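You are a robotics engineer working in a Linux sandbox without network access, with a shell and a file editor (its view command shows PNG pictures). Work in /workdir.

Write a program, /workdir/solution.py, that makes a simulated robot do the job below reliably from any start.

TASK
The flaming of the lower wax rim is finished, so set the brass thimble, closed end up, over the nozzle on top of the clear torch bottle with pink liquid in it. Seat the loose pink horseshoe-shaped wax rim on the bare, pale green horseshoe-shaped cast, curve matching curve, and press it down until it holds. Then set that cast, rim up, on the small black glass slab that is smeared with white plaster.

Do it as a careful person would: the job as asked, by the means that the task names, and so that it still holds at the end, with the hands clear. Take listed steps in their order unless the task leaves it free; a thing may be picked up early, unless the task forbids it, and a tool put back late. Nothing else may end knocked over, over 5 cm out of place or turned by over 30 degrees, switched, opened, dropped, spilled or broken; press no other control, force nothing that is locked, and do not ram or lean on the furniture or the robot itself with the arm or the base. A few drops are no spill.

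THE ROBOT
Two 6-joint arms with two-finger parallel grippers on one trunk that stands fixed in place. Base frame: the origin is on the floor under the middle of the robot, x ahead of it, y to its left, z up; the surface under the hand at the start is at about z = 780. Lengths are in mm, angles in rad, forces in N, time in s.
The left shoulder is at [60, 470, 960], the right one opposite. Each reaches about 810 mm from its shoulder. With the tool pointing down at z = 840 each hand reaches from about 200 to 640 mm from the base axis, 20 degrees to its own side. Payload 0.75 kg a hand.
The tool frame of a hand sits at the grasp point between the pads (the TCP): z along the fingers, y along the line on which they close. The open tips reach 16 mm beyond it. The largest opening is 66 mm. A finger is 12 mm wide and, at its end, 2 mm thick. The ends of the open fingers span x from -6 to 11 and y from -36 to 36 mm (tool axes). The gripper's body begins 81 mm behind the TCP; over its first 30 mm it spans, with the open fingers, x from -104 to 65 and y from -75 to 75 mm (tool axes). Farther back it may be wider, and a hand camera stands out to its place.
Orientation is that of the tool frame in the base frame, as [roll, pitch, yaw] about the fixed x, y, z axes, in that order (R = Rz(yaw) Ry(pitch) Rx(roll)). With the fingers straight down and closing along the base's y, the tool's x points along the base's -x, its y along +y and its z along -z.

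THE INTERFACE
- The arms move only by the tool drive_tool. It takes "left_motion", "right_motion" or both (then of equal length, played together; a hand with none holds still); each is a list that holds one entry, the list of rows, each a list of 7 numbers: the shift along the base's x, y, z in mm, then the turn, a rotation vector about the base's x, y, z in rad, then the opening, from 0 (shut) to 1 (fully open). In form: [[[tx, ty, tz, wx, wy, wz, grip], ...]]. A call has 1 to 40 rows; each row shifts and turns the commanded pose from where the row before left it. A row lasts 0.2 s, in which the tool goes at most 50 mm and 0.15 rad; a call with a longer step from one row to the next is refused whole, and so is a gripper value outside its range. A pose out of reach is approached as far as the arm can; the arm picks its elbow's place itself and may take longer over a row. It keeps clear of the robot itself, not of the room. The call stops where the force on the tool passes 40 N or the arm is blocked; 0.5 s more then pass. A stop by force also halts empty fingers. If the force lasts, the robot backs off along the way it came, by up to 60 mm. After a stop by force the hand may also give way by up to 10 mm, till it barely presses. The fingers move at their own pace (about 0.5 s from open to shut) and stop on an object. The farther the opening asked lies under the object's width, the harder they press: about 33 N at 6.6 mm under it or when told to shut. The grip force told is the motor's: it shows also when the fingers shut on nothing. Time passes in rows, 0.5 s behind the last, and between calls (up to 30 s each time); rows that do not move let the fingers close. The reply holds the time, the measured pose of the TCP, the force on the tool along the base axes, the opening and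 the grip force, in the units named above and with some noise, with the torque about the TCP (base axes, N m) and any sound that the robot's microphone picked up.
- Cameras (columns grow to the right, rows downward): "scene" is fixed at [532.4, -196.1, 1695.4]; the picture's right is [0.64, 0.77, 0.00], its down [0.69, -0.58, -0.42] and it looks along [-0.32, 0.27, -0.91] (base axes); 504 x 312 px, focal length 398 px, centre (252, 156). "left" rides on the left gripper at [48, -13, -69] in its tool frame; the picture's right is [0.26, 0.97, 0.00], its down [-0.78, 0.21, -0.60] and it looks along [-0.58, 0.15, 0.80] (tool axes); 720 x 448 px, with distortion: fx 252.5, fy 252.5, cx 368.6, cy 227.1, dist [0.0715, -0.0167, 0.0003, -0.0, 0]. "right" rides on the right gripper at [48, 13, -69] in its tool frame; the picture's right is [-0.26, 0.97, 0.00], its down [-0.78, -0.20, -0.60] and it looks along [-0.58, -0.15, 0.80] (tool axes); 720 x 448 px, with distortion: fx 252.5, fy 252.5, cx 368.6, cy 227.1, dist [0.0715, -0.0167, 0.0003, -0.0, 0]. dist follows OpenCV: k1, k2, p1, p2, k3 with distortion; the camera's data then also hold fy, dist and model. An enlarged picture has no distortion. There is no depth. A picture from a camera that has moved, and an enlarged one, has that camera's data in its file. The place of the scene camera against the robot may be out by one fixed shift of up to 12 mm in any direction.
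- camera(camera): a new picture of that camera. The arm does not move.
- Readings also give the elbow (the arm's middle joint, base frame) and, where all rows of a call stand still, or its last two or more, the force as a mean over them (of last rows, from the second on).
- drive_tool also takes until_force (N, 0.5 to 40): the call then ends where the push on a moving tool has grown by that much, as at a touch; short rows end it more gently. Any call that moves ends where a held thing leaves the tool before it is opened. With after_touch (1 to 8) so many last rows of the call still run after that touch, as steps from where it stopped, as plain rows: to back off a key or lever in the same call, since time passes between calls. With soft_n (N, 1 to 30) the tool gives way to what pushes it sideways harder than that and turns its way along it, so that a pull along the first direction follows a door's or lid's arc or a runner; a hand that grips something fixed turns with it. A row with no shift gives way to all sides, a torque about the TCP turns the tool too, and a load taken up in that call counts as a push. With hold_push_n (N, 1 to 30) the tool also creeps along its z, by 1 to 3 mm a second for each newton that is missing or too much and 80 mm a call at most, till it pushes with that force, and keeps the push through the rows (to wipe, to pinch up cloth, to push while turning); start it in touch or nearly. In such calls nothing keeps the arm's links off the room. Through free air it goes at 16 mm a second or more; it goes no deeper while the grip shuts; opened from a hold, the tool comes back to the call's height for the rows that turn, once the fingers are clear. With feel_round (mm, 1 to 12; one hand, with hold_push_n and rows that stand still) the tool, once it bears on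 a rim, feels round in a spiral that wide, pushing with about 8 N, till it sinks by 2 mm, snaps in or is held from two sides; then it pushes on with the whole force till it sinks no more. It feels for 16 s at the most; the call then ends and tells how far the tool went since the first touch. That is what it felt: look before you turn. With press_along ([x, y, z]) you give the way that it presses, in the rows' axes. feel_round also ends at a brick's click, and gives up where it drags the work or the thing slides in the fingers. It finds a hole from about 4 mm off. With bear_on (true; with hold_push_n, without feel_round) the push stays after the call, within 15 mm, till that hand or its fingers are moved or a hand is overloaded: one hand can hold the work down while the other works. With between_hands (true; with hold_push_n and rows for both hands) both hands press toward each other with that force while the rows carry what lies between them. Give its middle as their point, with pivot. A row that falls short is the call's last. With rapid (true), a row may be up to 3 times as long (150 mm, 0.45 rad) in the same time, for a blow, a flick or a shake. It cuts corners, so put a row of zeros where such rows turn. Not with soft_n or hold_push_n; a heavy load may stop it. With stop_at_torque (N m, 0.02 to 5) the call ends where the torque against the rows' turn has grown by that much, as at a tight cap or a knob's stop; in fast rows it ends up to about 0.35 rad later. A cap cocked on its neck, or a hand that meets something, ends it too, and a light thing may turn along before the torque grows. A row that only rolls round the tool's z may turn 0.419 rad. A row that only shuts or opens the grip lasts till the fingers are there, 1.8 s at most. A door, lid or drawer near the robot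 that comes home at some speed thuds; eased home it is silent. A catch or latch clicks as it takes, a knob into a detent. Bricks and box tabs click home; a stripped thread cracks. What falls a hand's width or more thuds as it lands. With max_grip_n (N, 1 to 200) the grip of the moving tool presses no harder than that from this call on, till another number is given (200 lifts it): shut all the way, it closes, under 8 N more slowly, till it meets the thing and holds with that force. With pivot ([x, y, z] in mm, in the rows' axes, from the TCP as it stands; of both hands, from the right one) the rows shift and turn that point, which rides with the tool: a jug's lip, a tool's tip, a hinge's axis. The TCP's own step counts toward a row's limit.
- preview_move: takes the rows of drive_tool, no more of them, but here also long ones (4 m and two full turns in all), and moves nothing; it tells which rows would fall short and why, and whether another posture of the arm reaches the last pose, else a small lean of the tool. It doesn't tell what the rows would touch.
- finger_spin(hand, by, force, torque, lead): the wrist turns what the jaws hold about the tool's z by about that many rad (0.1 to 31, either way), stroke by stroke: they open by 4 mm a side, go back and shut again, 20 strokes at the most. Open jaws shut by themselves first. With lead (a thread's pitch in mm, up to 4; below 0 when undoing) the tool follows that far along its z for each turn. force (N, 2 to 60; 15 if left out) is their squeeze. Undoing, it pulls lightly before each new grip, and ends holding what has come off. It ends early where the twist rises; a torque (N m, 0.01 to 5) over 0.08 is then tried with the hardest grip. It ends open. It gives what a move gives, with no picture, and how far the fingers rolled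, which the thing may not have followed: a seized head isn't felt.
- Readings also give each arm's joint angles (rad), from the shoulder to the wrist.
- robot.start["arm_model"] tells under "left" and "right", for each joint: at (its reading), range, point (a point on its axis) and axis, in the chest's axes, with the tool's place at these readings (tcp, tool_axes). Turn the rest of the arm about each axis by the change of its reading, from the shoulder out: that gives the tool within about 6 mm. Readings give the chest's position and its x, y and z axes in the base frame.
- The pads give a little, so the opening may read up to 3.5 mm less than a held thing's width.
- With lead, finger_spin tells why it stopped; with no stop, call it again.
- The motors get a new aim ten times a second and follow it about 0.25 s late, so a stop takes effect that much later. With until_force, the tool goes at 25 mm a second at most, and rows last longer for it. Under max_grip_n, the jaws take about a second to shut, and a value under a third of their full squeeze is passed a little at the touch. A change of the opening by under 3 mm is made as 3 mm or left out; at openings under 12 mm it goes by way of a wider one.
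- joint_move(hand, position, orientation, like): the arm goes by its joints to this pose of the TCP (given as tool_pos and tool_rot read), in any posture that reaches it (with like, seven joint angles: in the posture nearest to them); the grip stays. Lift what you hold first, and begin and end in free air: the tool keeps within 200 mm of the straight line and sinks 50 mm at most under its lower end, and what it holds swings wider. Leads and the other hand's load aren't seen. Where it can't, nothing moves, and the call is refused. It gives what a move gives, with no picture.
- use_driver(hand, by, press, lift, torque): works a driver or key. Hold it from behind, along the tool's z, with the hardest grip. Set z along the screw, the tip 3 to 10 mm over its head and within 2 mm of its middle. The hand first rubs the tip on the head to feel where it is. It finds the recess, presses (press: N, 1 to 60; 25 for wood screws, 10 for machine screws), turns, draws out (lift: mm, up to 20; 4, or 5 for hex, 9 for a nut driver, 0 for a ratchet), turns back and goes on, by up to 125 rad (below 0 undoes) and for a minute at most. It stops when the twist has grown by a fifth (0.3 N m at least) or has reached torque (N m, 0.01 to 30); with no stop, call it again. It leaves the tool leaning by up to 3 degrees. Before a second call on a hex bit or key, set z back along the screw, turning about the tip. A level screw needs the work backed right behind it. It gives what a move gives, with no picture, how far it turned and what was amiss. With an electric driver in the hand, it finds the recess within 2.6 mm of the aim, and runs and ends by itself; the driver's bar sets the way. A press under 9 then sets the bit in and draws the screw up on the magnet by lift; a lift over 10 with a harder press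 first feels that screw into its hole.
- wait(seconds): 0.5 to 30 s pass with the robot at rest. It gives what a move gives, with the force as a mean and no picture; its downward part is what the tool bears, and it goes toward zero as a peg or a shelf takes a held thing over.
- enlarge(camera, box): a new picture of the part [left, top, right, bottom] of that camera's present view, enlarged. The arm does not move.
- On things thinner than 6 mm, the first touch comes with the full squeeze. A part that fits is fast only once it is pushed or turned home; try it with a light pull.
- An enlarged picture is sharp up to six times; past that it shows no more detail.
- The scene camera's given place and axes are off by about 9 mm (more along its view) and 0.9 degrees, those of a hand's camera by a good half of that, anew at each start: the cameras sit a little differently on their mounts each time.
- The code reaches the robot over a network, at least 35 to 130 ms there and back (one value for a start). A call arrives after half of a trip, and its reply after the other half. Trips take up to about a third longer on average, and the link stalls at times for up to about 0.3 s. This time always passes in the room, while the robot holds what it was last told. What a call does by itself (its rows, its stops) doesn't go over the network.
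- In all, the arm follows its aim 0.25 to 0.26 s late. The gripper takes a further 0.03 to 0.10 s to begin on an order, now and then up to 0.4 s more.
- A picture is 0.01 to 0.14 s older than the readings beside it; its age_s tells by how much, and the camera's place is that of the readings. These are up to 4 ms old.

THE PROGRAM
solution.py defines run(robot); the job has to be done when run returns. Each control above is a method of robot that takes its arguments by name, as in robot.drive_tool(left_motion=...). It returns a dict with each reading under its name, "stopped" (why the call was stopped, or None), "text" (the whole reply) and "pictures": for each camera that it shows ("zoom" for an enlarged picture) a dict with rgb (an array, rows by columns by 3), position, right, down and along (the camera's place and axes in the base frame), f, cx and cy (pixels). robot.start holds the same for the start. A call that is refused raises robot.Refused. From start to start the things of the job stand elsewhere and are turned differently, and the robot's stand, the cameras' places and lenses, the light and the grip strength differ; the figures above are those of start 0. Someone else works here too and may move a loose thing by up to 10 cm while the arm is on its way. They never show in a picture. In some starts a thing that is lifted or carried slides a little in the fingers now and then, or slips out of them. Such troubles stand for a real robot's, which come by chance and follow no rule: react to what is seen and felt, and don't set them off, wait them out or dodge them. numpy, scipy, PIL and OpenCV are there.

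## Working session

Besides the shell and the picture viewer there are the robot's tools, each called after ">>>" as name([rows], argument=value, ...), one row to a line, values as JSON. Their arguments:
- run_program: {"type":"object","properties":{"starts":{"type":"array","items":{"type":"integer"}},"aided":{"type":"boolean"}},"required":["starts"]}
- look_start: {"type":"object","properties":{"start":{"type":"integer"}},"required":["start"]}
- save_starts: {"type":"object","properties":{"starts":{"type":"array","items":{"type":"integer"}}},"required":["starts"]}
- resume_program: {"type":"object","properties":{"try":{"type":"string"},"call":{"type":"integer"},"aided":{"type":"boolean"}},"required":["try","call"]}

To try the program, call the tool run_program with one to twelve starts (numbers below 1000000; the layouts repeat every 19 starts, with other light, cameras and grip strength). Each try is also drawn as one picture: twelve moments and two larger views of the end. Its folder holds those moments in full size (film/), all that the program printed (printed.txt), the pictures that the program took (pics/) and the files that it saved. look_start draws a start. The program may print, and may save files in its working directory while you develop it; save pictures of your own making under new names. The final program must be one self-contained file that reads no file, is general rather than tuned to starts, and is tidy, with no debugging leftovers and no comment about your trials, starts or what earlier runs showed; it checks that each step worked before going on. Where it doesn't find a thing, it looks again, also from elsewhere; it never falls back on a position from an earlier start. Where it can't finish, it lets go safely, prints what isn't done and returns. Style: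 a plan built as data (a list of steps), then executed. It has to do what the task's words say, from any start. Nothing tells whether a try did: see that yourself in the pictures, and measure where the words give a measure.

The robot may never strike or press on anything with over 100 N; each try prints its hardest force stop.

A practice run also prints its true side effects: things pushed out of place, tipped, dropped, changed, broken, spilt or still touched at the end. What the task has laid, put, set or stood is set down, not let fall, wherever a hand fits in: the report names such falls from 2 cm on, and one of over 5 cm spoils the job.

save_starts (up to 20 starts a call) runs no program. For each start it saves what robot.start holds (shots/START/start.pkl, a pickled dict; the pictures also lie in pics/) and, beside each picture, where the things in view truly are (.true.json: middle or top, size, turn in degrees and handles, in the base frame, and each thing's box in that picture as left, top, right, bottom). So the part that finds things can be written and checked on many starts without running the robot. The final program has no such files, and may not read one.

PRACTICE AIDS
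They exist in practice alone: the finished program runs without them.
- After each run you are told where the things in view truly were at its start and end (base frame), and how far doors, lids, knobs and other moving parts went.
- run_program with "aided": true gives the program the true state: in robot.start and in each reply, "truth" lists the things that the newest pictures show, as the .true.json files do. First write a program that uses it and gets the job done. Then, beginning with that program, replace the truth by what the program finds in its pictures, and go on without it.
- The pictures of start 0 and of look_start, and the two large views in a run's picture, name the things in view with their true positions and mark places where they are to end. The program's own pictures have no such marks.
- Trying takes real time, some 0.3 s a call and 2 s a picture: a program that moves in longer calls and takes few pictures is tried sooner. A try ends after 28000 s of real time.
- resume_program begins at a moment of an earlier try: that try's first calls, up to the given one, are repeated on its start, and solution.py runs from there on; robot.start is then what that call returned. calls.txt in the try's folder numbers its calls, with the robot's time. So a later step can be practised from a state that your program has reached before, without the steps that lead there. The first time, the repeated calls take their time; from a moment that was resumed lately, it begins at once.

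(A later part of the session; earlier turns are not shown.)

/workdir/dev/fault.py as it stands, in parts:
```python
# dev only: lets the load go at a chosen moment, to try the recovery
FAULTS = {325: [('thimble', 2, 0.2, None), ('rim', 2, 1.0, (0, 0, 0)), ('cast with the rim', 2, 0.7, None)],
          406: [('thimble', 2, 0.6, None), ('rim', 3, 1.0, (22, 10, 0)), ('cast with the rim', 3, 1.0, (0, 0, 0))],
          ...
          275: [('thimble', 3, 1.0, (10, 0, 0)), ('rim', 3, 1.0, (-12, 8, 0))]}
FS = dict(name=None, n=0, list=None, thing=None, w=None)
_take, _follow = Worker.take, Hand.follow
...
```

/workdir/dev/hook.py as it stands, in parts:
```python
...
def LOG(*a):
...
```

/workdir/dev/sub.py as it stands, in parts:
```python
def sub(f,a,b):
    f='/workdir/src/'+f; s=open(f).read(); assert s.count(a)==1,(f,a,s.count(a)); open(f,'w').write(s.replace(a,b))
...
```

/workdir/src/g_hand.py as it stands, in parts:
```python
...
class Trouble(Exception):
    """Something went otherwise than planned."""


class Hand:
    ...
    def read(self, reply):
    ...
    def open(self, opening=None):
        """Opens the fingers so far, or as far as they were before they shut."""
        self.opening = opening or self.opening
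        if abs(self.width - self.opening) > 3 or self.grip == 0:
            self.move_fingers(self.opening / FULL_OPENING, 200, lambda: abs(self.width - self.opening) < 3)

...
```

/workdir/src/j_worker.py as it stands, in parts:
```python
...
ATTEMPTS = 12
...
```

```bash
cd /workdir; cat src/j_worker.py src/k_plan.py
```

```text
# ------------------------------------------------------------------ handling the things

# The holds at which the fingers may take a thing (a point and a heading each), their leans with the best first,
# their opening beforehand, and the width and the force with which they then hold it.
Grip = namedtuple("Grip", "holds leans opening width force")

# A thing goes onto a target, into one of the seats given in the target's frame. It is carried by the first grip;
# the others serve to get it out of a tight spot. It comes down through the heights in turn and may end so many mm
# beside its seat. If the two make a whole, it is pressed home.
Step = namedtuple("Step", "words thing target grips seats heights tolerance whole", defaults=[None])

ALL_ROUND = np.radians(np.arange(0, 360, 15))
PINCH = np.array([1.0, 0.0, 11.0])
SIDESTEPS = [np.zeros(3)] + [turn(UP * angle) @ [radius, 0, 0] for radius in (30, 60) for angle in ALL_ROUND[::3]]
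WELL_INSIDE = 345.0
SPARE_SEATS = [upright(WELL_INSIDE + x, y, 0, yaw) for x in (0, 45) for y in range(-120, 161, 40) for yaw in ALL_ROUND[::3]]
LOOKOUTS = [(330, 130, 1030), (450, 250, 1030), (270, 330, 1030)]
PRESS_FORCES = (5, 9, 13, 17, 21, 25)
ATTEMPTS = 12


def backed(pose, length):
    return pose @ frame(UP * -length)


def aside(step):
    """The step that sets the same thing down on a free part of the bench, within reach of both hands."""
    return step._replace(target="bench", seats=SPARE_SEATS, heights=(20,), tolerance=20.0, whole=None)


class Worker:
    """Carries out steps, by sight."""

    def __init__(self, robot, models):
        self.robot, self.hands, self.parked = robot, [Hand(robot, side) for side in ("left", "right")], set()
        self.cameras = {hand: Camera(robot, hand.side, hand) for hand in self.hands}
        self.cameras[None] = Camera(robot, "scene")
        self.things = {name: Thing(name, model) for name, model in {**models, "bench": BENCH}.items()}
        self.things["bench"].assume(frame(UP * TABLE), play=FINGER_FIT)
        self.bench = Bench(list(self.things.values()))
        self.first_shots = [camera.shot(robot.start["pictures"][camera.name]) for camera in self.cameras.values()]
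        for shot in self.first_shots[:2]:
            self.bench.calibrate(shot)

    def look_round(self, names):
        for name in names:
            self.bench.search(self.first_shots, self.things[name], [])

    # ---- moving about

    def room(self, hand, ignored=(), width=None):
        return Room(hand, width or hand.width, [thing for thing in self.bench.things if thing not in ignored])

    def travel(self, hand, pose):
        others = [other for other in self.hands if other is not hand]
        self.parked.discard(hand)
        hand.follow(Room(hand, hand.width, self.bench.things, others).route(hand.joints_for(pose)))

    def rise(self, hand, level):
        height = level - hand.pose[2, 3]
        if height > 5:
            hand.follow(hand.swing(hand.joints, self.room(hand).lifted(hand.joints, height)))

    def park(self, hand):
        if hand not in self.parked:
            self.travel(hand, frame((230, 330 * hand.sign, 1050), pointing(-0.6 * hand.sign)))
            self.parked.add(hand)

    def go_alone(self, hand, pose):
        for other in self.hands:
            if other is not hand:
                self.park(other)
        self.travel(hand, pose)

    def come_to_view(self, hand, pose, thing):
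        """Goes to a pose, or so far beside it that the camera sees the thing well."""
        room, camera = self.room(hand), self.cameras[hand]
        steps = [step for step in SIDESTEPS if step[0] > -1 or pose[0, 3] + step[0] > WELL_INSIDE]
        costs = [(room.cost(frame(step) @ pose), step) for step in steps]
        views = [(self.bench.in_view(camera, frame(step) @ pose, thing), cost, step) for cost, step in costs if cost < math.inf]
        if not views:
            raise Trouble(f"the {hand.side} hand cannot get near the {thing.name}")
        most = max(seen for seen, _, _ in views) + 1.0
        seen, _, step = max(views, key=lambda view: min(view[0] / most, 0.85) - 0.05 * view[1] - 0.003 * np.linalg.norm(view[2]))
        LOG("view", thing.name, step, seen, most)
        self.go_alone(hand, frame(step) @ pose)

    # ---- looking

    def locate(self, thing, hints):
        """Searches for a thing: from where the hands are, then from higher up, then from elsewhere."""
        for level in (TABLE + 90, TABLE + 230):
            for hand in self.hands:
                self.rise(hand, level)
            if self.bench.search([camera.wide() for camera in self.cameras.values()], thing, hints):
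                return
        for x, y, z in LOOKOUTS:
            for hand in self.hands:
                self.go_alone(hand, frame((x, y * hand.sign, z), pointing(-0.5 * hand.sign, 0.55)))
                if self.bench.search([self.cameras[hand].wide(), self.cameras[None].wide()], thing, hints):
                    return
        raise Trouble(f"the {thing.name} is nowhere to be seen")

    def look(self, hand, *things):
        """Fits anew those of the things that a hand's camera should see; gives those that it did see."""
        camera = self.cameras[hand]
        if hand.grip == 0 and not hand.holding():
            raise Trouble(f"the {hand.side} hand has lost its hold")
        things = [thing for thing in things if self.bench.in_view(camera, hand.pose, thing) > 60]
        shot = things and camera.close_up(things, 16.0)
        seen = [thing for thing in things if self.bench.spot(shot, thing)]
        for thing in things:
            if thing not in seen and thing.bearer is not hand:
                self.bench.forget(thing)
                raise Trouble(f"the {thing.name} is not where it was")
        return seen

    def align(self, hand, goal, things, tolerance):
        """Glides to a goal that is worked out anew after each look at the things."""
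        for _ in range(4):
            hand.glide(goal())
            self.look(hand, *things)
            miss = difference(inverse(hand.pose) @ goal())
            LOG("align", miss * [1, 1, 1, 57, 57, 57])
            if np.abs(miss * [1, 1, 0.4, 25, 25, 25]).max() < tolerance:
                return

    def seated(self, step):
        """Whether the thing is in one of its seats."""
        thing, target = self.things[step.thing], self.things[step.target]
        for seat in step.seats:
            miss = inverse(target.pose @ seat) @ thing.pose
            if (np.linalg.norm(miss[:2, 3]) < step.tolerance and abs(miss[2, 3]) < 3.5 and tilt_of(miss) < 0.11
                    and abs(yaw_of(miss)) < 0.2):
                return True
        return False

    def under(self, thing):
        """The things on which a thing lies."""
        return [other for other in self.bench.things if other.place and other is not thing
                and other.pose[2, 3] < thing.pose[2, 3] - 3 and np.linalg.norm((other.pose - thing.pose)[:2, 3]) < 50]

    # ---- choosing

    def best_seat(self, room, step, grasp, bound=math.inf):
        """The cost of the easiest seat for a thing held in a grasp, and that seat."""
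        best = (bound, None)
        for seat in step.seats:
            cost = room.cost(self.things[step.target].pose @ seat @ grasp, best[0], step.heights[0])
            best = (cost, seat) if cost < best[0] else best
        return best

    def best_grasp(self, step):
        """The hand, the grip and the tool's pose in the thing's frame that suit both ends of a step best."""
        thing, target, best = self.things[step.thing], self.things[step.target], (math.inf, None, None, None)
        for grip in step.grips if step.target == "bench" else step.grips[:1]:
            for hand in self.hands:
                fetch = self.room(hand, [thing, *self.under(thing)], grip.opening)
                deliver = self.room(hand, [thing, target], grip.opening)
                for lean in grip.leans:
                    grasps = [frame(point, pointing(heading, lean)) @ frame(-PINCH) for point, heading in grip.holds]
                    costs = [fetch.cost(thing.pose @ grasp, best[0], 40.0) + 2 * (lean - grip.leans[0]) ** 2 for grasp in grasps]
                    for k in np.argsort(costs)[:2]:
                        if costs[k] < best[0]:
                            cost, seat = self.best_seat(deliver, step, grasps[k], best[0] - costs[k])
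                            best = best if seat is None else (costs[k] + cost, hand, grip, grasps[k])
            if best[1]:
                break
        LOG("grasp", best[0], best[1] and (best[1].side, best[2].opening, (thing.pose @ best[3])[:3, 2] * 57))
        return best[1:]

    # ---- skills

    def take(self, hand, thing, grip, grasp):
        hand.open(grip.opening)
        self.align(hand, lambda: backed(thing.pose @ grasp, 32.0), [thing], 3.0)
        self.align(hand, lambda: thing.pose @ grasp, [thing], 2.0)
        hand.shut(grip.width, grip.force)
        LOG("width", hand.width, hand.squeeze)
        if not hand.holding():
            raise Trouble(f"the fingers missed the {thing.name}")
        play = difference(inverse(hand.pose) @ thing.pose @ grasp) * [1, 0, 1, 0, 1, 0]
        thing.assume(hand.pose @ small(play) @ inverse(grasp), hand, GRIPPED)

    def set_down(self, hand, step, seat):
        thing, target = self.things[step.thing], self.things[step.target]

        def goal(height):
            return raised(target.pose @ seat @ inverse(thing.place.pose), height)

        self.come_to_view(hand, goal(step.heights[0] + 12), target)
        self.look(hand, thing, target)
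        for height in step.heights:
            self.align(hand, lambda: goal(height), [thing, target], 1.5)
        hand.lower(goal(0))
        self.look(hand, thing, target)
        LOG("rel", difference(inverse(target.pose @ seat) @ thing.pose) * [1, 1, 1, 57, 57, 57])
        if not self.seated(step):
            hand.glide(raised(hand.pose, step.heights[0]))
            raise Trouble(f"the {thing.name} did not come to rest on the {target.name}")

    def fasten(self, hand, step):
        """Presses the held thing home, then tries the joint with a light pull."""
        thing, target = self.things[step.thing], self.things[step.target]
        hand.press(thing.pose[:3, 3], PRESS_FORCES)
        self.look(hand, thing, target)
        LOG("rel", difference(inverse(target.pose @ step.seats[0]) @ thing.pose) * [1, 1, 1, 57, 57, 57])
        down, lying = hand.pose, target.pose
        target.assume(lying, thing, JOINED)
        try:
            hand.glide(raised(down, 16.0))
            shot = self.cameras[hand].close_up([thing, target], 16.0)
            self.bench.spot(shot, thing)
            holds = hand.holding() and self.bench.spot(shot, target, may_have_moved=False)
            if hand.holding():
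                hand.snapped = False
            if holds:
                hand.lower(down)
                lying = target.pose
        finally:
            target.assume(upright(*lying[:2, 3], TABLE, yaw_of(lying)))
        if not holds:
            raise Trouble(f"the {thing.name} does not hold on the {target.name}")

    def let_go(self, hand, step):
        """Opens the hand, draws it back and looks whether the thing stays in its seat."""
        thing, target = self.things[step.thing], self.things[step.target]
        thing.assume(thing.pose, target, SET_DOWN)
        hand.open()
        hand.glide(backed(hand.pose, 55.0))
        seen = self.look(hand, target, thing)
        LOG("rel", difference(inverse(target.pose) @ thing.pose) * [1, 1, 1, 57, 57, 57])
        if thing not in seen or not self.seated(step):
            raise Trouble(f"the {thing.name} is not well seated on the {target.name}")

    def take_stock(self, step):
        """Opens a hand that has lost its hold, and finds what is missing."""
        thing, target = self.things[step.thing], self.things[step.target]
        for hand in self.hands:
            if hand.grip == 0 and not hand.holding():
                self.bench.forget(thing)
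                hand.open()
                self.rise(hand, hand.pose[2, 3] + 45)
        if target.place is None:
            self.locate(target, [])
        if thing.place is None:
            self.locate(thing, [target.pose @ step.seats[0]])

    def carry_out(self, step):
        """Does what is left to do of a step."""
        thing, target = self.things[step.thing], self.things[step.target]
        self.take_stock(step)
        if thing.bearer not in self.hands:
            hand, grip, grasp = self.best_grasp(step)
            if hand is None and step.target != "bench":
                self.carry_out(aside(step))
                hand, grip, grasp = self.best_grasp(step)
            if hand is None:
                raise Trouble(f"no hand can take the {thing.name} to the {target.name}")
            self.come_to_view(hand, backed(thing.pose @ grasp, 70.0), thing)
            if thing in self.look(hand, thing, *self.under(thing)) and self.seated(step) and not step.whole:
                return
            self.take(hand, thing, grip, grasp)
            if not self.seated(step):
                hand.glide(raised(hand.pose, 25.0))
                self.look(hand, thing)
        hand = thing.bearer
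        if not self.seated(step):
            _, seat = self.best_seat(self.room(hand, [target]), step, inverse(thing.place.pose))
            if seat is None and step.target != "bench":
                self.carry_out(aside(step))
            if seat is None:
                raise Trouble(f"the {hand.side} hand cannot bring the {thing.name} to the {target.name}")
            self.set_down(hand, step, seat)
        if step.whole:
            self.fasten(hand, step)
        self.let_go(hand, step)
        if step.whole:
            self.things[step.whole].assume(target.pose)
            self.bench.forget(target)

    # ---- seeing the job through

    def persist(self, action, subject):
        """Repeats an action that runs into trouble; tells whether it came off in the end."""
        for _ in range(ATTEMPTS):
            try:
                action(subject)
                return True
            except (Trouble, self.robot.Refused) as trouble:
                LOG("TROUBLE", trouble)
                print(trouble)
        return False

    def work_through(self, steps):
        """Does steps in order up to one that fails, frees the hands and draws them clear; gives the steps left."""
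        while steps and self.persist(self.carry_out, steps[0]):
            steps = steps[1:]
        if steps and self.things[steps[0].thing].bearer in self.hands:
            self.persist(self.carry_out, aside(steps[0]))
        for hand in self.hands:
            self.persist(self.park, hand)
        return steps

    def still_holds(self, step):
        """Whether the scene camera shows a thing where it was set."""
        thing = self.things[step.thing]
        if not self.bench.spot(self.cameras[None].close_up([thing], 20.0), thing, may_have_moved=False):
            self.bench.forget(thing)
        return thing.place is not None


# ------------------------------------------------------------------ the job

def seats_on_slab():
    """For each turn that has one, the best place at which the cast stands well inside the slab and off the lump."""
    (low, high), seats = (LUMP.min((0, 1))[:2], LUMP.max((0, 1))[:2]), []
    places = np.mgrid[-32:0:2, -18:12:2].reshape(2, -1).T
    for yaw in ALL_ROUND:
        points = apply(upright(0, 0, 0, yaw), all_points(CAST))
        spread = points[:, :2] + places[:, None]
        edge = (SLAB_SIZE[:2] / 2 - np.abs(spread[:, points[:, 2] < 1])).min((1, 2))
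        gap = np.linalg.norm(spread - np.clip(spread, low, high), axis=2).min(1)
        margins = np.minimum(edge, gap)
        if margins.max() > 4.5:
            seats.append(upright(*places[margins.argmax()], SLAB_SIZE[2], yaw))
    return seats


RIM_SEAT = frame((-0.2, -3.0, 13.0))
MODELS = {"thimble": THIMBLE, "torch": TORCH, "rim": RIM, "cast": CAST, "slab": SLAB}
WHOLES = {"cast with the rim": joined(RIM, RIM_SEAT, CAST)}



def thimble_grips():
    """Leaning so that the camera sees its side, else leaning back."""
    grip = Grip([(UP * 17, heading) for heading in ALL_ROUND], (0.1, 0.0, 0.25, 0.4, 0.55, 0.7), FULL_OPENING, 29.0, 15)
    return [grip, grip._replace(leans=(0.0, 0.3, 0.6, -0.3, -0.6), opening=46.0)]


def rim_grips(seat):
    """Across both arms of a rim that lies in this seat, else by its wall; softly, as wax cracks."""
    sides = (math.pi / 2, -math.pi / 2)
    wall = apply(seat, horseshoe(RIM_CURVE, (0.0, -0.75, 0.75), [(-1, 15.5), (0, 15.5)]))
    across = [(apply(seat, UP * 15.5), side) for side in sides]
    by_wall = [(middle, angle_about(UP, np.eye(3)[0], outer - middle) + side) for middle, outer in wall for side in sides]
    return [Grip(across, (0.2, 0.05, -0.1, -0.25, -0.4, 0.35, 0.5, 0.6, 0.75), FULL_OPENING, 47.0, 11),
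            Grip(by_wall, (0.0, 0.15, 0.3, -0.15, -0.3), 42.0, 14.0, 11)]


def plan():
    return [
        Step("set the thimble over the torch's nozzle", "thimble", "torch", thimble_grips(),
             [upright(0, 0, 128.5, yaw) for yaw in ALL_ROUND], (39, 20), 6.0),
        Step("seat the rim on the cast and press it until it holds", "rim", "cast", rim_grips(np.eye(4)),
             [RIM_SEAT], (22, 10), 5.0, whole="cast with the rim"),
        Step("set the cast on the slab", "cast with the rim", "slab", rim_grips(RIM_SEAT),
             seats_on_slab(), (22, 12), 7.0),
    ]


def run(robot):
    steps, worker = plan(), Worker(robot, {**MODELS, **WHOLES})
    worker.look_round(MODELS)
    left = worker.work_through(steps)
    if not left:
        left = worker.work_through([step for step in steps if not (step.whole or worker.still_holds(step))])
    for step in left:
        print("Not done:", step.words)
```

```bash
cd /workdir; cat dev/sub.py; cat dev/sum.py; cat dev/show.sh; ls runs | tail -30; du -sh runs
```

```text
def sub(f,a,b):
    f='/workdir/src/'+f; s=open(f).read(); assert s.count(a)==1,(f,a,s.count(a)); open(f,'w').write(s.replace(a,b))
def between(f,a,b,new):
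    f='/workdir/src/'+f; s=open(f).read(); i=s.index(a); j=s.index(b,i) if b else len(s); open(f,'w').write(s[:i]+new+s[j:])
import sys,glob,pickle,re,numpy as np
for d in sorted(glob.glob(f'/workdir/runs/{sys.argv[1]}*'),key=lambda d:(d.split('_')[0],int(d.split('start')[1]))):
    t=open(d+'/dev.txt').read().splitlines(); out=[]
    for l in t:
        l=re.sub(' +',' ',l)
        if re.search('TROUBLE|STOP|TEXT',l): out.append(l.replace('TROUBLE','T:').replace("TEXT ['heard: snap']",'SNAP')[:110])
        m=re.search(r'accept (v\d+) (.*) (left|right|scene) merit (\S+).* sur (\S+)',l)
        if m and float(m[5])>5: out.append(f'{l.split()[0]}{m[1]} {m[2]} sur {float(m[5]):.0f}')
        if m and float(m[4])<.68: out.append(f'{l.split()[0]}{m[1]} {m[2]} merit {m[4]}')
        m=re.search(r'^\[(\d+)\] reject (v\d+) (.*) (left|right|scene) merit (\S+)',l)
        if m and int(m[1])>5 : out.append(f'[{m[1]}]{m[2]} rej {m[3]} {m[4]} {m[5]}')
        m=re.search(r'press (\d+)',l)
        if m and int(m[1])>5: out.append('press'+m[1])
        m=re.search(r'touch ([69])',l)
        if m: out.append(l.split()[0]+'touch'+m[1])
        m=re.search(r'route (\w+) \S+ (-\S+)',l)
        if m: out.append(l.split()[0]+'route'+m[2])
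        if 'grasp inf' in l: out.append('relay')
    print(d.split('/')[-1],'; '.join(out).replace('  ',' '))
grep -v "^\[0\]" /workdir/runs/$1/dev.txt | grep -v "follow\|\] grip" | sed 's/ con [0-9.]* ag [0-9.]*//; s/  */ /g' | cut -c1-${2:-200}
011_start6
012_start0
013_start0
013_start2
014_start2
014_start5
015_start0
015_start3
016_start0
016_start12
016_start3
016_start7
017_start1
017_start10
017_start11
017_start13
017_start14
017_start15
017_start2
017_start4
017_start5
017_start6
017_start8
017_start9
018_start0
018_start1
018_start2
018_start4
018_start6
018_start9
2.6G	runs
```

```bash
cd /workdir; cp -r src dev/src_v3; python3 - <<'E'
import sys; sys.path.insert(0,'dev')
from sub import *
sub('g_hand.py','''    """Something went otherwise than planned."""

''','''    """Something went otherwise than planned; its weight tells how much patience that takes."""

    def __init__(self, message, weight=1):
        super().__init__(message)
        self.weight = weight

''')
sub('j_worker.py','''raise Trouble(f"the {thing.name} is nowhere to be seen")''','''raise Trouble(f"the {thing.name} is nowhere to be seen", PATIENCE // 3)''')
sub('j_worker.py','ATTEMPTS = 12','PATIENCE = 12')
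sub('j_worker.py','''        for _ in range(ATTEMPTS):
            try:
                action(subject)
                return True
            except (Trouble, self.robot.Refused) as trouble:
                LOG("TROUBLE", trouble)
                print(trouble)
''','''        patience = PATIENCE
        while patience > 0:
            try:
                action(subject)
                return True
            except (Trouble, self.robot.Refused) as trouble:
                LOG("TROUBLE", trouble)
                print(trouble)
                patience -= trouble.weight if isinstance(trouble, Trouble) else 1
''')
sub('k_plan.py','''CAST)}



def''','''CAST)}


def''')
s=open('dev/fault.py').read()
i=s.index('FAULTS = {'); j=s.index('FS = dict')
s=s[:i]+'''FAULTS = {325: [('thimble', 1, 1.0, (0, 0, 0)), ('rim', 2, 1.0, (0, 0, 0)), ('cast with the rim', 1, 1.0, (0, 0, 0))],
          406: [('thimble', 1, 1.0, (0, 0, 20)), ('rim', 3, 1.0, (22, 10, 0)), ('cast with the rim', 3, 1.0, (0, 0, 0))],
          381: [('thimble', 2, 0.08, None), ('rim', 'pull', 1.0, (0, 0, 0)), ('cast with the rim', 3, 1.0, (-35, -10, 0))],
          279: [('thimble', 2, 0.1, None), ('rim', 3, 1.0, (0, -55, 0))],
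          275: [('thimble', 1, 1.0, (0, 0, 10)), ('rim', 3, 1.0, (-12, 8, 0))]}
'''+s[j:]
open('dev/fault.py','w').write(s)
E
bash dev/mk.sh dev/fault.py; df -h /workdir | tail -1
```

```text
/dev/vda        252G  4.1G   78G   5% /
```

>>> run_program(starts=[0,1,4,6,9], aided=true)

```text
start 0: the program ran to its end; ended at 183 s after 136 calls; force stops 0; side effects: none; picture: runs/019_start0/film.png
truly, at the start (base frame, mm): tall snuffing thimble middle [325.0, -228.0, 797.0], turned -35.0 degrees; torch head middle [473.0, -75.0, 916.0], turned 21.0 degrees; lower jaw cast middle [295.0, 145.0, 791.0], turned -15.0 degrees; mixing slab middle [476.0, 79.0, 782.0], turned 144.0 degrees; lower wax rim middle [344.0, 20.0, 790.0], turned -90.0 degrees; alcohol torch middle [473.0, -75.0, 843.0], turned 21.0 degrees; plaster lump middle [434.0, 79.0, 789.0], turned 147.0 degrees; hot rim plate middle [570.0, -134.0, 789.0], turned -87.0 degrees
truly, at the end (base frame, mm): tall snuffing thimble middle [471.0, -76.0, 926.0], turned 71.0 degrees; torch head middle [473.0, -75.0, 916.0], turned 21.0 degrees; lower jaw cast middle [295.0, 145.0, 791.0], turned -15.0 degrees; mixing slab middle [476.0, 79.0, 782.0], turned 144.0 degrees; lower wax rim middle [340.0, 82.0, 790.0], turned -53.0 degrees; plaster lump middle [434.0, 79.0, 789.0], turned 147.0 degrees; sponge middle [555.0, -350.0, 796.0]; alcohol torch middle [473.0, -75.0, 843.0], turned 21.0 degrees
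truly, parts that move: curing box door turns from 0 (shut) to 115 (open) degrees: 0 at the start, 0 to 0 on the way, 0 at the end; start button slides from 0 (shut) to 3 (open) mm: -0 at the start, -0 to -0 on the way, -0 at the end; dial turns from 0 (shut) to 355 (open) degrees: 0 at the start, 0 to 0 on the way, 0 at the end; tooth box lid turns from 0 (shut) to 170 (open) degrees: -0 at the start, -0 to -0 on the way, -0 at the end; tooth box lid turns from 0 (shut) to 170 (open) degrees: -0 at the start, -0 to -0 on the way, -0 at the end; tooth box lid turns from 0 (shut) to 170 (open) degrees: -0 at the start, -0 to -0 on the way, -0 at the end; tooth box lid turns from 0 (shut) to 170 (open) degrees: -0 at the start, -0 to -0 on the way, -0 at the end
injected
stopped in row 16 (left hand): the held thing left the tool; the commanded pose is now the measured one
stopped in row 13 (left hand): the held thing left the tool; the commanded pose is now the measured one
no hand can take the rim to the cast
no hand can take the rim to the cast
no hand can take the rim to the cast
no hand can take the rim to the cast
no hand can take the rim to the cast
no hand can take the rim to the cast
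no hand can take the rim to the cast
no hand can take the rim to the cast
no hand can take the rim to the cast
no hand can take the rim to the cast
Not done: seat the rim on the cast and press it until it holds
Not done: set the cast on the slab

start 1: the program ran to its end; ended at 169 s after 193 calls; force stops 0; side effects: torch snuffer tipped; torch snuffer was dropped, not set down; picture: runs/019_start1/film.png
truly, at the start (base frame, mm): tall snuffing thimble middle [406.0, -63.0, 797.0], turned 179.0 degrees; torch head middle [523.0, 46.0, 916.0], turned 26.0 degrees; lower jaw cast middle [321.0, 214.0, 791.0], turned 102.0 degrees; mixing slab middle [527.0, 168.0, 782.0], turned -154.0 degrees; lower wax rim middle [394.0, 70.0, 790.0], turned -90.0 degrees; alcohol torch middle [523.0, 46.0, 843.0], turned 26.0 degrees; plaster lump middle [507.0, 130.0, 789.0], turned -151.0 degrees; hot rim plate middle [620.0, -84.0, 789.0], turned -87.0 degrees
truly, at the end (base frame, mm): tall snuffing thimble middle [458.0, 124.0, 795.0], turned -64.0 degrees; torch head middle [523.0, 46.0, 916.0], turned 26.0 degrees; lower jaw cast middle [321.0, 214.0, 791.0], turned 102.0 degrees; mixing slab middle [527.0, 168.0, 782.0], turned -154.0 degrees; lower wax rim middle [390.0, 68.0, 790.0], turned -84.0 degrees; plaster lump middle [507.0, 130.0, 789.0], turned -151.0 degrees; sponge middle [605.0, -300.0, 796.0]; alcohol torch middle [523.0, 46.0, 843.0], turned 26.0 degrees
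truly, parts that move: top drawer slides from 0 (shut) to 320 (open) mm: 0 at the start, 0 to 0 on the way, 0 at the end; curing box door turns from 0 (shut) to 115 (open) degrees: 0 at the start, 0 to 0 on the way, 0 at the end; middle drawer slides from 0 (shut) to 320 (open) mm: 0 at the start, 0 to 0 on the way, 0 at the end; dial turns from 0 (shut) to 355 (open) degrees: 0 at the start, 0 to 0 on the way, 0 at the end; tooth box lid turns from 0 (shut) to 170 (open) degrees: -0 at the start, -0 to -0 on the way, -0 at the end; tooth box lid turns from 0 (shut) to 170 (open) degrees: -0 at the start, -0 to -0 on the way, -0 at the end; tooth box lid turns from 0 (shut) to 170 (open) degrees: -0 at the start, -0 to -0 on the way, -0 at the end; tooth box lid turns from 0 (shut) to 170 (open) degrees: -0 at the start, -0 to -0 on the way, -0 at the end
the thimble is not where it was
injected
the thimble did not come to rest on the torch
the thimble did not come to rest on the torch
the thimble did not come to rest on the torch
the thimble did not come to rest on the torch
the thimble did not come to rest on the torch
the thimble is not where it was
the thimble is not where it was
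the thimble is nowhere to be seen
Not done: set the thimble over the torch's nozzle
Not done: seat the rim on the cast and press it until it holds
Not done: set the cast on the slab

start 4: the program ran to its end; ended at 267 s after 214 calls; force stops 0; side effects: torch snuffer tipped; picture: runs/019_start4/film.png
truly, at the start (base frame, mm): tall snuffing thimble middle [381.0, -140.0, 797.0], turned 137.0 degrees; torch head middle [442.0, -58.0, 916.0], turned 113.0 degrees; lower jaw cast middle [359.0, 186.0, 791.0], turned -112.0 degrees; mixing slab middle [509.0, 83.0, 782.0], turned 101.0 degrees; alcohol torch middle [442.0, -58.0, 843.0], turned 113.0 degrees; lower wax rim middle [344.0, 20.0, 790.0], turned -90.0 degrees; plaster lump middle [478.0, 112.0, 789.0], turned 104.0 degrees; hot rim plate middle [570.0, -134.0, 789.0], turned -87.0 degrees
truly, at the end (base frame, mm): tall snuffing thimble middle [350.0, -104.0, 795.0], turned -80.0 degrees; torch head middle [442.0, -58.0, 916.0], turned 113.0 degrees; lower jaw cast middle [359.0, 186.0, 791.0], turned -112.0 degrees; mixing slab middle [509.0, 83.0, 782.0], turned 101.0 degrees; alcohol torch middle [442.0, -58.0, 843.0], turned 113.0 degrees; sponge middle [555.0, -350.0, 796.0]; lower wax rim middle [344.0, 20.0, 790.0], turned -90.0 degrees; plaster lump middle [478.0, 112.0, 789.0], turned 104.0 degrees
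truly, parts that move: curing box door turns from 0 (shut) to 115 (open) degrees: 0 at the start, 0 to 0 on the way, 0 at the end; start button slides from 0 (shut) to 3 (open) mm: -0 at the start, -0 to -0 on the way, -0 at the end; tooth box lid turns from 0 (shut) to 170 (open) degrees: -0 at the start, -0 to -0 on the way, -0 at the end; tooth box lid turns from 0 (shut) to 170 (open) degrees: -0 at the start, -0 to -0 on the way, -0 at the end; tooth box lid turns from 0 (shut) to 170 (open) degrees: -0 at the start, -0 to -0 on the way, -0 at the end; dial turns from 0 (shut) to 355 (open) degrees: 0 at the start, 0 to 0 on the way, 0 at the end; pliers handle turns from 0 (shut) to -22 (open) degrees: 0 at the start, 0 to 0 on the way, 0 at the end; tooth box lid turns from 0 (shut) to 170 (open) degrees: -0 at the start, -0 to -0 on the way, -0 at the end
injected
the thimble is not where it was
the thimble is not where it was
the thimble is not where it was
the thimble is not where it was
the thimble is not where it was
the thimble is not where it was
the thimble is not where it was
the thimble is not where it was
the thimble is not where it was
the thimble is not where it was
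the thimble is not where it was
Not done: set the thimble over the torch's nozzle
Not done: seat the rim on the cast and press it until it holds
Not done: set the cast on the slab

start 6: the program ran to its end; ended at 170 s after 153 calls; force stops 0; side effects: torch snuffer tipped; torch snuffer on the floor; torch snuffer was dropped, not set down; picture: runs/019_start6/film.png
truly, at the start (base frame, mm): tall snuffing thimble middle [279.0, 17.0, 797.0], turned -81.0 degrees; torch head middle [480.0, -85.0, 916.0], turned -172.0 degrees; lower jaw cast middle [362.0, 164.0, 791.0], turned 142.0 degrees; mixing slab middle [505.0, 125.0, 782.0], turned 33.0 degrees; lower wax rim middle [344.0, 20.0, 790.0], turned -90.0 degrees; alcohol torch middle [480.0, -85.0, 843.0], turned -172.0 degrees; plaster lump middle [520.0, 164.0, 789.0], turned 36.0 degrees; hot rim plate middle [570.0, -134.0, 789.0], turned -87.0 degrees; wax stick middle [679.0, 243.0, 785.0], turned -117.0 degrees; wax spatula middle [684.0, 280.0, 790.0], turned -130.0 degrees; wax stick middle [694.0, 239.0, 786.0], turned -120.0 degrees
truly, at the end (base frame, mm): torch head middle [480.0, -85.0, 916.0], turned -172.0 degrees; lower jaw cast middle [362.0, 164.0, 791.0], turned 142.0 degrees; mixing slab middle [505.0, 125.0, 782.0], turned 33.0 degrees; alcohol torch middle [480.0, -85.0, 843.0], turned -172.0 degrees; sponge middle [555.0, -350.0, 796.0]; lower wax rim middle [344.0, 20.0, 790.0], turned -90.0 degrees; plaster lump middle [520.0, 164.0, 789.0], turned 36.0 degrees
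truly, parts that move: curing box door turns from 0 (shut) to 115 (open) degrees: 0 at the start, 0 to 0 on the way, 0 at the end; tooth box lid turns from 0 (shut) to 170 (open) degrees: -0 at the start, -0 to -0 on the way, -0 at the end; tooth box lid turns from 0 (shut) to 170 (open) degrees: -0 at the start, -0 to -0 on the way, -0 at the end; tooth box lid turns from 0 (shut) to 170 (open) degrees: -0 at the start, -0 to -0 on the way, -0 at the end; dial turns from 0 (shut) to 355 (open) degrees: 0 at the start, 0 to 0 on the way, 0 at the end; pliers handle turns from 0 (shut) to -22 (open) degrees: 0 at the start, 0 to 0 on the way, 0 at the end; start button slides from 0 (shut) to 3 (open) mm: -0 at the start, -0 to -0 on the way, -0 at the end; kitchen scale tare button slides from 0 (shut) to 2 (open) mm: -0 at the start, -0 to -0 on the way, -0 at the end
the thimble is not where it was
injected
the thimble is not where it was
the thimble is nowhere to be seen
the thimble is nowhere to be seen
the thimble is nowhere to be seen
Not done: set the thimble over the torch's nozzle
Not done: seat the rim on the cast and press it until it holds
Not done: set the cast on the slab

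start 9: the program ran to its end; ended at 150 s after 125 calls; force stops 0; side effects: none; picture: runs/019_start9/film.png
truly, at the start (base frame, mm): tall snuffing thimble middle [275.0, -106.0, 797.0], turned -94.0 degrees; torch head middle [426.0, -127.0, 916.0], turned -97.0 degrees; lower jaw cast middle [336.0, 253.0, 791.0], turned -27.0 degrees; mixing slab middle [482.0, 77.0, 782.0], turned 146.0 degrees; alcohol torch middle [426.0, -127.0, 843.0], turned -96.0 degrees; lower wax rim middle [344.0, 20.0, 790.0], turned -90.0 degrees; plaster lump middle [440.0, 75.0, 789.0], turned 149.0 degrees; hot rim plate middle [570.0, -134.0, 789.0], turned -87.0 degrees; sponge middle [555.0, -350.0, 796.0]
truly, at the end (base frame, mm): tall snuffing thimble middle [425.0, -126.0, 926.0], turned -177.0 degrees; torch head middle [426.0, -127.0, 916.0], turned -96.0 degrees; lower jaw cast middle [505.0, 73.0, 796.0], turned -124.0 degrees; mixing slab middle [482.0, 77.0, 782.0], turned 146.0 degrees; alcohol torch middle [426.0, -127.0, 843.0], turned -96.0 degrees; sponge middle [555.0, -350.0, 796.0]; plaster lump middle [440.0, 75.0, 789.0], turned 149.0 degrees; lower wax rim middle [501.0, 76.0, 809.0], turned -125.0 degrees
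truly, parts that move: top drawer slides from 0 (shut) to 320 (open) mm: 0 at the start, 0 to 0 on the way, 0 at the end; curing box door turns from 0 (shut) to 115 (open) degrees: 0 at the start, 0 to 0 on the way, 0 at the end; tooth box lid turns from 0 (shut) to 170 (open) degrees: -0 at the start, -0 to -0 on the way, -0 at the end; tooth box lid turns from 0 (shut) to 170 (open) degrees: -0 at the start, -0 to -0 on the way, -0 at the end; tooth box lid turns from 0 (shut) to 170 (open) degrees: -0 at the start, -0 to -0 on the way, -0 at the end; pliers handle turns from 0 (shut) to -22 (open) degrees: 0 at the start, 0 to 0 on the way, 0 at the end; tooth box lid turns from 0 (shut) to 170 (open) degrees: -0 at the start, -0 to -0 on the way, -0 at the end
injected
injected
```

```bash
cd /workdir; python3 dev/sum.py 019 | cut -c1-900; bash dev/show.sh 019_start0 220 | sed -n '30,130p'
```

```text
019_start0 [5]v014 slab merit 0.58; [17] TEXT FAULT ('thimble', 1, 1.0, (0, 0, 0)) [ 335.4 -229. 834.9]; [17] T: injected; [68] STOP stopped in row 16 (left hand): the held thing left the tool; the commanded pose is now the measured ; [68] T: stopped in row 16 (left hand): the held thing left the tool; the commanded pose is now the measured on; [74]v041 rej rim right 0.00; [74]v042 rim merit 0.47; relay; [109] STOP stopped in row 13 (left hand): the held thing left the tool; the commanded pose is now the measured; [109] T: stopped in row 13 (left hand): the held thing left the tool; the commanded pose is now the measured o; [115]v057 rej rim right 0.00; relay; relay; [117] T: no hand can take the rim to the cast; relay; relay; [119] T: no hand can take the rim to the cast; relay; relay; [121] T: no hand can take the rim to the cast; relay; relay; [123] T: no hand can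 take the rim to the 
019_start1 [1]v003 thimble merit 0.56; [2]v006 torch merit 0.65; [10]v017 rej thimble left 0.00; [10] T: the thimble is not where it was; [28] TEXT FAULT ('thimble', 1, 1.0, (0, 0, 20)) [ 358.8 -130.4 836.8]; [28] T: injected; [41]v026 rej thimble left 0.00; [43]v027 thimble sur 9; [57]v036 torch sur 5; [66]v043 thimble sur 13; [67] T: the thimble did not come to rest on the torch; [69]v045 rej thimble left 0.28; [71]v047 rej thimble left 0.18; [73]v049 rej thimble left 0.28; [75]v051 rej thimble left 0.26; [77]v053 rej thimble left 0.21; [79]v055 rej thimble left 0.29; [81]v057 rej thimble left 0.24; [84]v059 thimble sur 14; [85] T: the thimble did not come to rest on the torch; [87]v061 rej thimble left 0.14; [89]v063 rej thimble left 0.24; [91]v065 rej thimble left 0.16; [93]v067 rej thimble left 0.22; [95]v069 rej thimble left 0.16; [97]v071 rej thimble left 0.17; [99]v073 rej thimbl
019_start4 [3]v008 rim merit 0.59; [17] TEXT FAULT ('thimble', 2, 0.08, None) [ 386.1 -140.5 880.8]; [17] T: injected; [23]v021 rej thimble left 0.09; [23]v022 rej thimble right 0.15; [25]v023 rej thimble right 0.29; [25] T: the thimble is not where it was; [53]v026 rej thimble left 0.00; [56]v027 rej thimble right 0.31; [56] T: the thimble is not where it was; [60]v029 rej thimble scene 0.22; [69]v031 rej thimble left 0.03; [72]v032 rej thimble right 0.30; [72] T: the thimble is not where it was; [76]v034 rej thimble scene 0.14; [85]v036 rej thimble left 0.37; [88]v037 rej thimble right 0.30; [88] T: the thimble is not where it was; [104]v039 rej thimble right 0.60; [109]v041 rej thimble left 0.39; [112]v042 rej thimble right 0.29; [112] T: the thimble is not where it was; [124]v045 rej thimble left 0.36; [127]v046 rej thimble right 0.29; [127] T: the thimble is not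 where it was; [139]v
019_start6 [1]v003 thimble merit 0.60; [8]v016 rej thimble right 0.12; [8] T: the thimble is not where it was; [12]v018 rej thimble left 0.00; [23] TEXT FAULT ('thimble', 2, 0.1, None) [321.9 -65. 919.8]; [23] T: injected; [24] TEXT ['heard: thud, thud, thud, thud']; [29]v024 rej thimble scene 0.48; [34]v025 rej thimble scene 0.51; [35]v027 rej thimble left 0.38; [35]v028 rej thimble right 0.11; [37]v029 rej thimble right 0.31; [37] T: the thimble is not where it was; [41]v031 rej thimble scene 0.21; [46]v032 rej thimble scene 0.23; [51]v033 rej thimble scene 0.22; [56]v034 rej thimble scene 0.24; [61]v035 rej thimble scene 0.25; [66]v036 rej thimble scene 0.23; [71]v037 rej thimble scene 0.21; [76]v038 rej thimble scene 0.23; [76] T: the thimble is nowhere to be seen; [80]v039 rej thimble scene 0.26; [84]v040 rej thimble scene 0.24; [89]v041 rej thimble scene 0.20; [94]v042 rej thimble 
019_start9 [1]v003 thimble merit 0.52; [17] TEXT FAULT ('thimble', 1, 1.0, (0, 0, 10)) [ 277.7 -103. 842.2]; [17] T: injected; [23]v020 rej thimble left 0.49; [23]v021 rej thimble scene 0.42; [61] TEXT FAULT ('rim', 3, 1.0, (-12, 8, 0)) [332.7 258.9 843.8]; [61] T: injected; [67]v043 rej rim right 0.00; [67]v044 rim merit 0.45; [86] SNAP; [91]v058 rim sur 5
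[17] TEXT FAULT ('thimble', 1, 1.0, (0, 0, 0)) [ 335.4 -229. 834.9]
[17] TROUBLE injected
[22] candidate thimble scene 0.09 0.81 [479.8 -75.5]
[22] candidate thimble left 0.08 0.55 [534.9 360. ]
[22] candidate thimble scene 0.06 0.43 [547. 246.9]
[26] candidate thimble scene 0.10 0.83 [480.2 -75.5]
[26] candidate thimble scene 0.08 0.50 [547. 249.9]
[26] candidate thimble left 0.05 0.46 [533.1 360. ]
[26] route right 0 75.00 100.00 100.00
[27] route left 0 75.00 100.00 100.00
[30] candidate thimble left 0.56 0.97 [ 332.5 -236.4]
[31] accept v019 thimble left merit 1.00 len 213 sur 0.40 at [ 331.4 -232.5 798.3] yaw -3.7 tilt 0.9 TRUE [326.0, -231.0, 797.0] -40.0 0
[31] accept v020 thimble scene merit 0.90 len 179 sur 1.25 at [ 332.7 -230.5 798.3] yaw -3.4 tilt 0.2 TRUE [326.0, -231.0, 797.0] -40.0 0
[31] grasp 0.41 ('right', 66.0, array([ 4.6, -21.6, -52.5]))
[31] view thimble [0. 0. 0.] 194.47 221.58
[31] route left 0 75.00 100.00 100.00
[32] route right 0 24.26 100.00 49.26
[34] accept v021 thimble right merit 1.00 len 186 sur 1.17 at [ 332.3 -230.1 796.5] yaw -3.0 tilt 0.0 TRUE [326.0, -231.0, 797.0] -40.0 0
[36] accept v022 thimble right merit 1.00 len 186 sur 1.04 at [ 332.6 -230.1 796.1] yaw -2.8 tilt 0.1 TRUE [326.0, -231.0, 797.0] -40.0 0
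[36] align [ 1.1 1.7 -0.6 -0.1 0.3 -0.4]
[38] accept v023 thimble right merit 1.00 len 170 sur 0.87 at [ 332.7 -230.1 796.1] yaw -1.8 tilt 0.1 TRUE [326.0, -231.0, 797.0] -40.0 0
[38] align [-0.2 2.1 -1. -0.6 0.1 -0.9]
[40] accept v024 thimble right merit 1.00 len 172 sur 1.12 at [ 332.7 -230.2 795.9] yaw -1.4 tilt 0.2 TRUE [326.0, -231.0, 797.0] -40.0 0
[40] align [ 0.8 0.5 -0.4 -0.3 0.2 -0.3]
[42] width 28.80 12.20
[44] accept v025 thimble right merit 1.00 len 109 sur 0.41 at [ 330.8 -230.6 821.5] yaw -1.6 tilt 0.4 rel [ 8.9 -0.1 27. ] miss [-0. -0.4 0.2 -0.5 -0.3 -0.2] TRUE [324.0, -231.0, 823.0] -41.0 0
[44] view torch [0. 0. 0.] 797.45 905.77
[44] route right 982.78 1.13 14.20 19.70
[46] accept v026 thimble right merit 0.95 len 119 sur 3.67 at [480.9 -71.8 972.6] yaw 120.5 tilt 1.1 rel [ 9.1 0. 27.1] miss [ 0.1 -0.3 -0. -1.4 -0.7 -0.3] TRUE [475.0, -74.0, 972.0] 73.0 1
[46] accept v027 torch right merit 0.88 len 720 sur 0.90 at [477.9 -71.7 843. ] yaw 0.2 tilt 0.2 TRUE [473.0, -75.0, 843.0] 21.0 0
[48] accept v028 thimble right merit 0.89 len 118 sur 1.99 at [478.2 -71.9 961.8] yaw 120.4 tilt 0.1 rel [ 9. 0. 27.4] miss [ 0.1 -0.4 -0.2 -1.1 -0.4 0. ] TRUE [473.0, -75.0, 962.0] 72.0 1
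[48] accept v029 torch right merit 0.88 len 642 sur 0.93 at [477.8 -71.7 842.9] yaw -0.3 tilt 0.2 TRUE [473.0, -75.0, 843.0] 21.0 0
[48] align [-0.8 -0.1 -2.6 0.2 -0.1 0.7]
[50] accept v030 thimble right merit 0.92 len 120 sur 1.83 at [477.1 -72.1 946.6] yaw 120.1 tilt 0.7 rel [ 9.1 0.1 27.5] miss [ 0.2 -0.4 -0.3 -1.4 -0.4 0.1] TRUE [472.0, -75.0, 947.0] 72.0 1
[50] accept v031 torch right merit 0.85 len 557 sur 0.98 at [477.7 -71.7 842.9] yaw -0.6 tilt 0.2 TRUE [473.0, -75.0, 843.0] 21.0 0
[50] align [ 0.2 -0.1 1.4 0.2 0.5 0.7]
[51] touch 0 [-1. -0.7 0.9] [-6.8, -6.3, 2.8]
[52] touch 3 [-0.3 0. 1. ] [5.6, 5.0, 10.9]
[53] accept v032 thimble right merit 0.99 len 120 sur 0.41 at [477.2 -71.8 926.2] yaw 119.5 tilt 0.8 rel [ 9. 0. 27.6] miss [ 0.2 -0.5 -0.4 -1.4 -0.3 0.2] TRUE [472.0, -75.0, 926.0] 71.0 1
[53] accept v033 torch right merit 0.83 len 526 sur 1.26 at [477.9 -71.6 842.9] yaw -0.6 tilt 0.2 TRUE [473.0, -75.0, 843.0] 21.0 1
[53] rel [ 0.4 0.6 0.5 -0.6 -0.1 0.1]
[56] accept v034 torch right merit 0.86 len 552 sur 1.50 at [477.8 -71.7 842.9] yaw -0.3 tilt 0.2 TRUE [473.0, -75.0, 843.0] 21.0 0
[56] accept v035 thimble right merit 0.93 len 188 sur 0.23 at [476.7 -72.4 926.2] yaw 120.2 tilt 0.4 rel [ -1. -0.3 129.3] miss [-0.1 0.4 0.3 0.6 -0. 0.3] TRUE [471.0, -76.0, 926.0] 71.0 0
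[56] rel [ -1. -0.3 129.3 0.2 -0.1 119.8]
[56] grasp 0.26 ('left', 66.0, array([ 2.9, 0.1, -56.9]))
[56] view rim [0. 0. 0.] 487.40 536.43
[56] route right 0 9.74 33.78 100.00
[57] route left 0 33.19 100.00 58.19
[59] accept v036 rim left merit 1.00 len 406 sur 1.47 at [347.1 24.2 790.5] yaw -89.4 tilt 0.1 TRUE [344.0, 20.0, 790.0] -90.0 0
[61] accept v037 rim left merit 1.00 len 410 sur 0.99 at [347.3 24.2 790.5] yaw -89.4 tilt 0.1 TRUE [344.0, 20.0, 790.0] -90.0 0
[61] align [-1.2 -1. -0.2 0.1 -0.2 0.1]
[63] accept v038 rim left merit 0.99 len 431 sur 0.77 at [347.2 24.2 790.5] yaw -89.4 tilt 0.1 TRUE [344.0, 20.0, 790.0] -90.0 0
[63] align [-0.6 -0.6 -0.1 0.2 -0.3 0.1]
[65] width 46.80 9.70
[67] accept v039 rim left merit 1.00 len 280 sur 0.35 at [346.4 25.6 808.3] yaw -89.7 tilt 0.5 rel [ 0.9 -0.1 26.9] miss [ 0.1 0.3 -0.9 0.6 -0.1 0.1] TRUE [343.0, 21.0, 809.0] -90.0 1
[67] view cast [ -0. -60. 0.] 277.43 311.81
[67] route left 849.79 2.38 15.64 27.38
[68] STOP stopped in row 16 (left hand): the held thing left the tool; the commanded pose is now the measured one [295.9 68.3 854. ]
[68] TROUBLE stopped in row 16 (left hand): the held thing left the tool; the commanded pose is now the measured one
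[73] candidate rim left 0.22 0.61 [319.1 77.1]
[74] accept v040 rim left merit 1.00 len 405 sur 0.10 at [318.6 77.9 790.5] yaw -40.7 tilt 0.4 TRUE [316.0, 72.0, 790.0] -41.0 0
[74] reject v041 rim right merit 0.00 len 0
[74] accept v042 rim scene merit 0.47 len 548 sur 1.53 at [319.4 76.7 790.3] yaw -40.7 tilt 0.6 TRUE [316.0, 72.0, 790.0] -41.0 0
[74] grasp inf None
[74] grasp 0.64 ('left', 42.0, array([ -6.5, 5. , -56.4]))
[74] view rim [0. 0. 0.] 461.08 530.03
[74] route left 0 30.26 75.99 55.26
[76] accept v043 rim left merit 0.99 len 398 sur 1.68 at [319.3 75.9 790.5] yaw -40.7 tilt 1.0 TRUE [316.0, 72.0, 790.0] -41.0 0
[79] accept v044 rim left merit 1.00 len 367 sur 1.43 at [319.2 75.8 790.4] yaw -40.7 tilt 0.5 TRUE [316.0, 72.0, 790.0] -41.0 0
[79] align [-4.3 -1.9 -6.1 -0.3 -0.2 -0.5]
[81] accept v045 rim left merit 1.00 len 380 sur 2.22 at [319. 75.9 790.1] yaw -40.6 tilt 0.1 TRUE [316.0, 72.0, 790.0] -41.0 0
[81] align [-1.4 -0.8 1.8 0. 0.7 -0.5]
[83] accept v046 rim left merit 1.00 len 336 sur 1.45 at [319.1 75.7 790.3] yaw -40.6 tilt 0.2 TRUE [316.0, 72.0, 790.0] -41.0 0
[83] align [-0.9 0.8 2.9 -0.2 0.3 -0. ]
[85] width 14.90 9.60
[87] accept v047 rim left merit 0.99 len 245 sur 2.54 at [315.4 74.9 813.4] yaw -35.4 tilt 1.8 rel [ 0.1 14.3 29.8] miss [-2.3 -1.7 -0.7 -0.7 -1.7 5.3] TRUE [313.0, 71.0, 814.0] -36.0 0
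[87] view bench [0. 0. 0.] 0 1.00
[87] route left 0 2.82 9.29 21.56
[89] accept v048 rim left merit 0.99 len 240 sur 1.12 at [345.4 38.1 823.2] yaw -90.4 tilt 1.8 rel [ 0.2 14.3 29.9] miss [-2.4 -1.7 -0.8 -0.6 -1.3 5.3] TRUE [342.0, 34.0, 824.0] -91.0 3
[91] accept v049 rim left merit 0.99 len 237 sur 0.72 at [345.7 40.5 808.5] yaw -89.8 tilt 0.3 rel [ 0.2 14.3 30. ] miss [-2.5 -1.7 -0.9 -0.5 -1.1 5.4] TRUE [342.0, 37.0, 809.0] -90.0 1
[91] align [-0.1 -0.7 -1.9 -0.2 -0.2 0.2]
[92] touch 0 [0.4 0.8 1.7] [2.2, -5.0, 6.1]
[93] touch 3 [ 0.2 1.3 -0.5] [3.0, -5.0, 6.2]
[94] accept v050 rim left merit 1.00 len 237 sur 0.58 at [345.1 41.3 789.8] yaw -89.6 tilt 0.3 rel [ 0.2 14.3 30. ] miss [-2.5 -1.8 -0.9 -0.5 -0.9 5.4] TRUE [342.0, 38.0, 791.0] -90.0 1
[94] rel [-1.2 0.1 -0.6 0. -0.3 0.4]
[97] accept v051 rim left merit 1.00 len 386 sur 0.40 at [344.8 41.8 790.2] yaw -89.3 tilt 1.9 rel [344.9 41.5 -0.3] miss [-0.2 -0.3 0.3 0.4 -1.6 0.2] TRUE [342.0, 38.0, 790.0] -90.0 0
[97] rel [344.9 41.5 -0.3 -1.1 -1.8 -88.9]
[97] grasp 0.24 ('left', 66.0, array([-10.8, -2. , -55.9]))
[97] view rim [0. 0. 0.] 411.73 441.70
[97] route left 0 16.47 41.57 54.02
[99] accept v052 rim left merit 0.93 len 351 sur 1.79 at [344.6 41.6 790. ] yaw -89.1 tilt 0.6 rel [344.7 41.5 -0.4] miss [-0.2 -0.4 0.2 0.4 -0.1 0.4] TRUE [342.0, 38.0, 790.0] -90.0 0
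[102] accept v053 rim left merit 0.92 len 321 sur 0.96 at [344.6 41.5 790.2] yaw -89.2 tilt 0.5 rel [344.7 41.4 -0.3] miss [-0.2 -0.5 0.3 0.4 0.1 0.4] TRUE [342.0, 38.0, 790.0] -90.0 0
[102] align [ 1.6 0.3 1.6 0.2 -0.4 0. ]
[104] accept v054 rim left merit 0.87 len 296 sur 0.71 at [344.4 41.5 790.2] yaw -89.2 tilt 0.5 rel [344.5 41.4 -0.3] miss [-0.2 -0.6 0.3 0.4 0.1 0.4] TRUE [342.0, 38.0, 790.0] -90.0 0
[104] align [ 0.6 1. 2.2 0.2 -0. 0.3]
[106] width 48.00 9.70
[108] accept v055 rim left merit 0.86 len 264 sur 0.56 at [343.5 44.5 811.8] yaw -88.3 tilt 0.5 rel [ 5. 0.1 28.8] miss [ 0.1 -0.8 -0.9 -0.5 0.2 -0. ] TRUE [341.0, 41.0, 813.0] -89.0 1
[108] view cast [0. 0. 0.] 254.31 339.18
[108] route left 880.70 2.00 12.48 15.37
[109] STOP stopped in row 13 (left hand): the held thing left the tool; the commanded pose is now the measured one [321.6 81.8 888.1]
[109] TROUBLE stopped in row 13 (left hand): the held thing left the tool; the commanded pose is now the measured one
```

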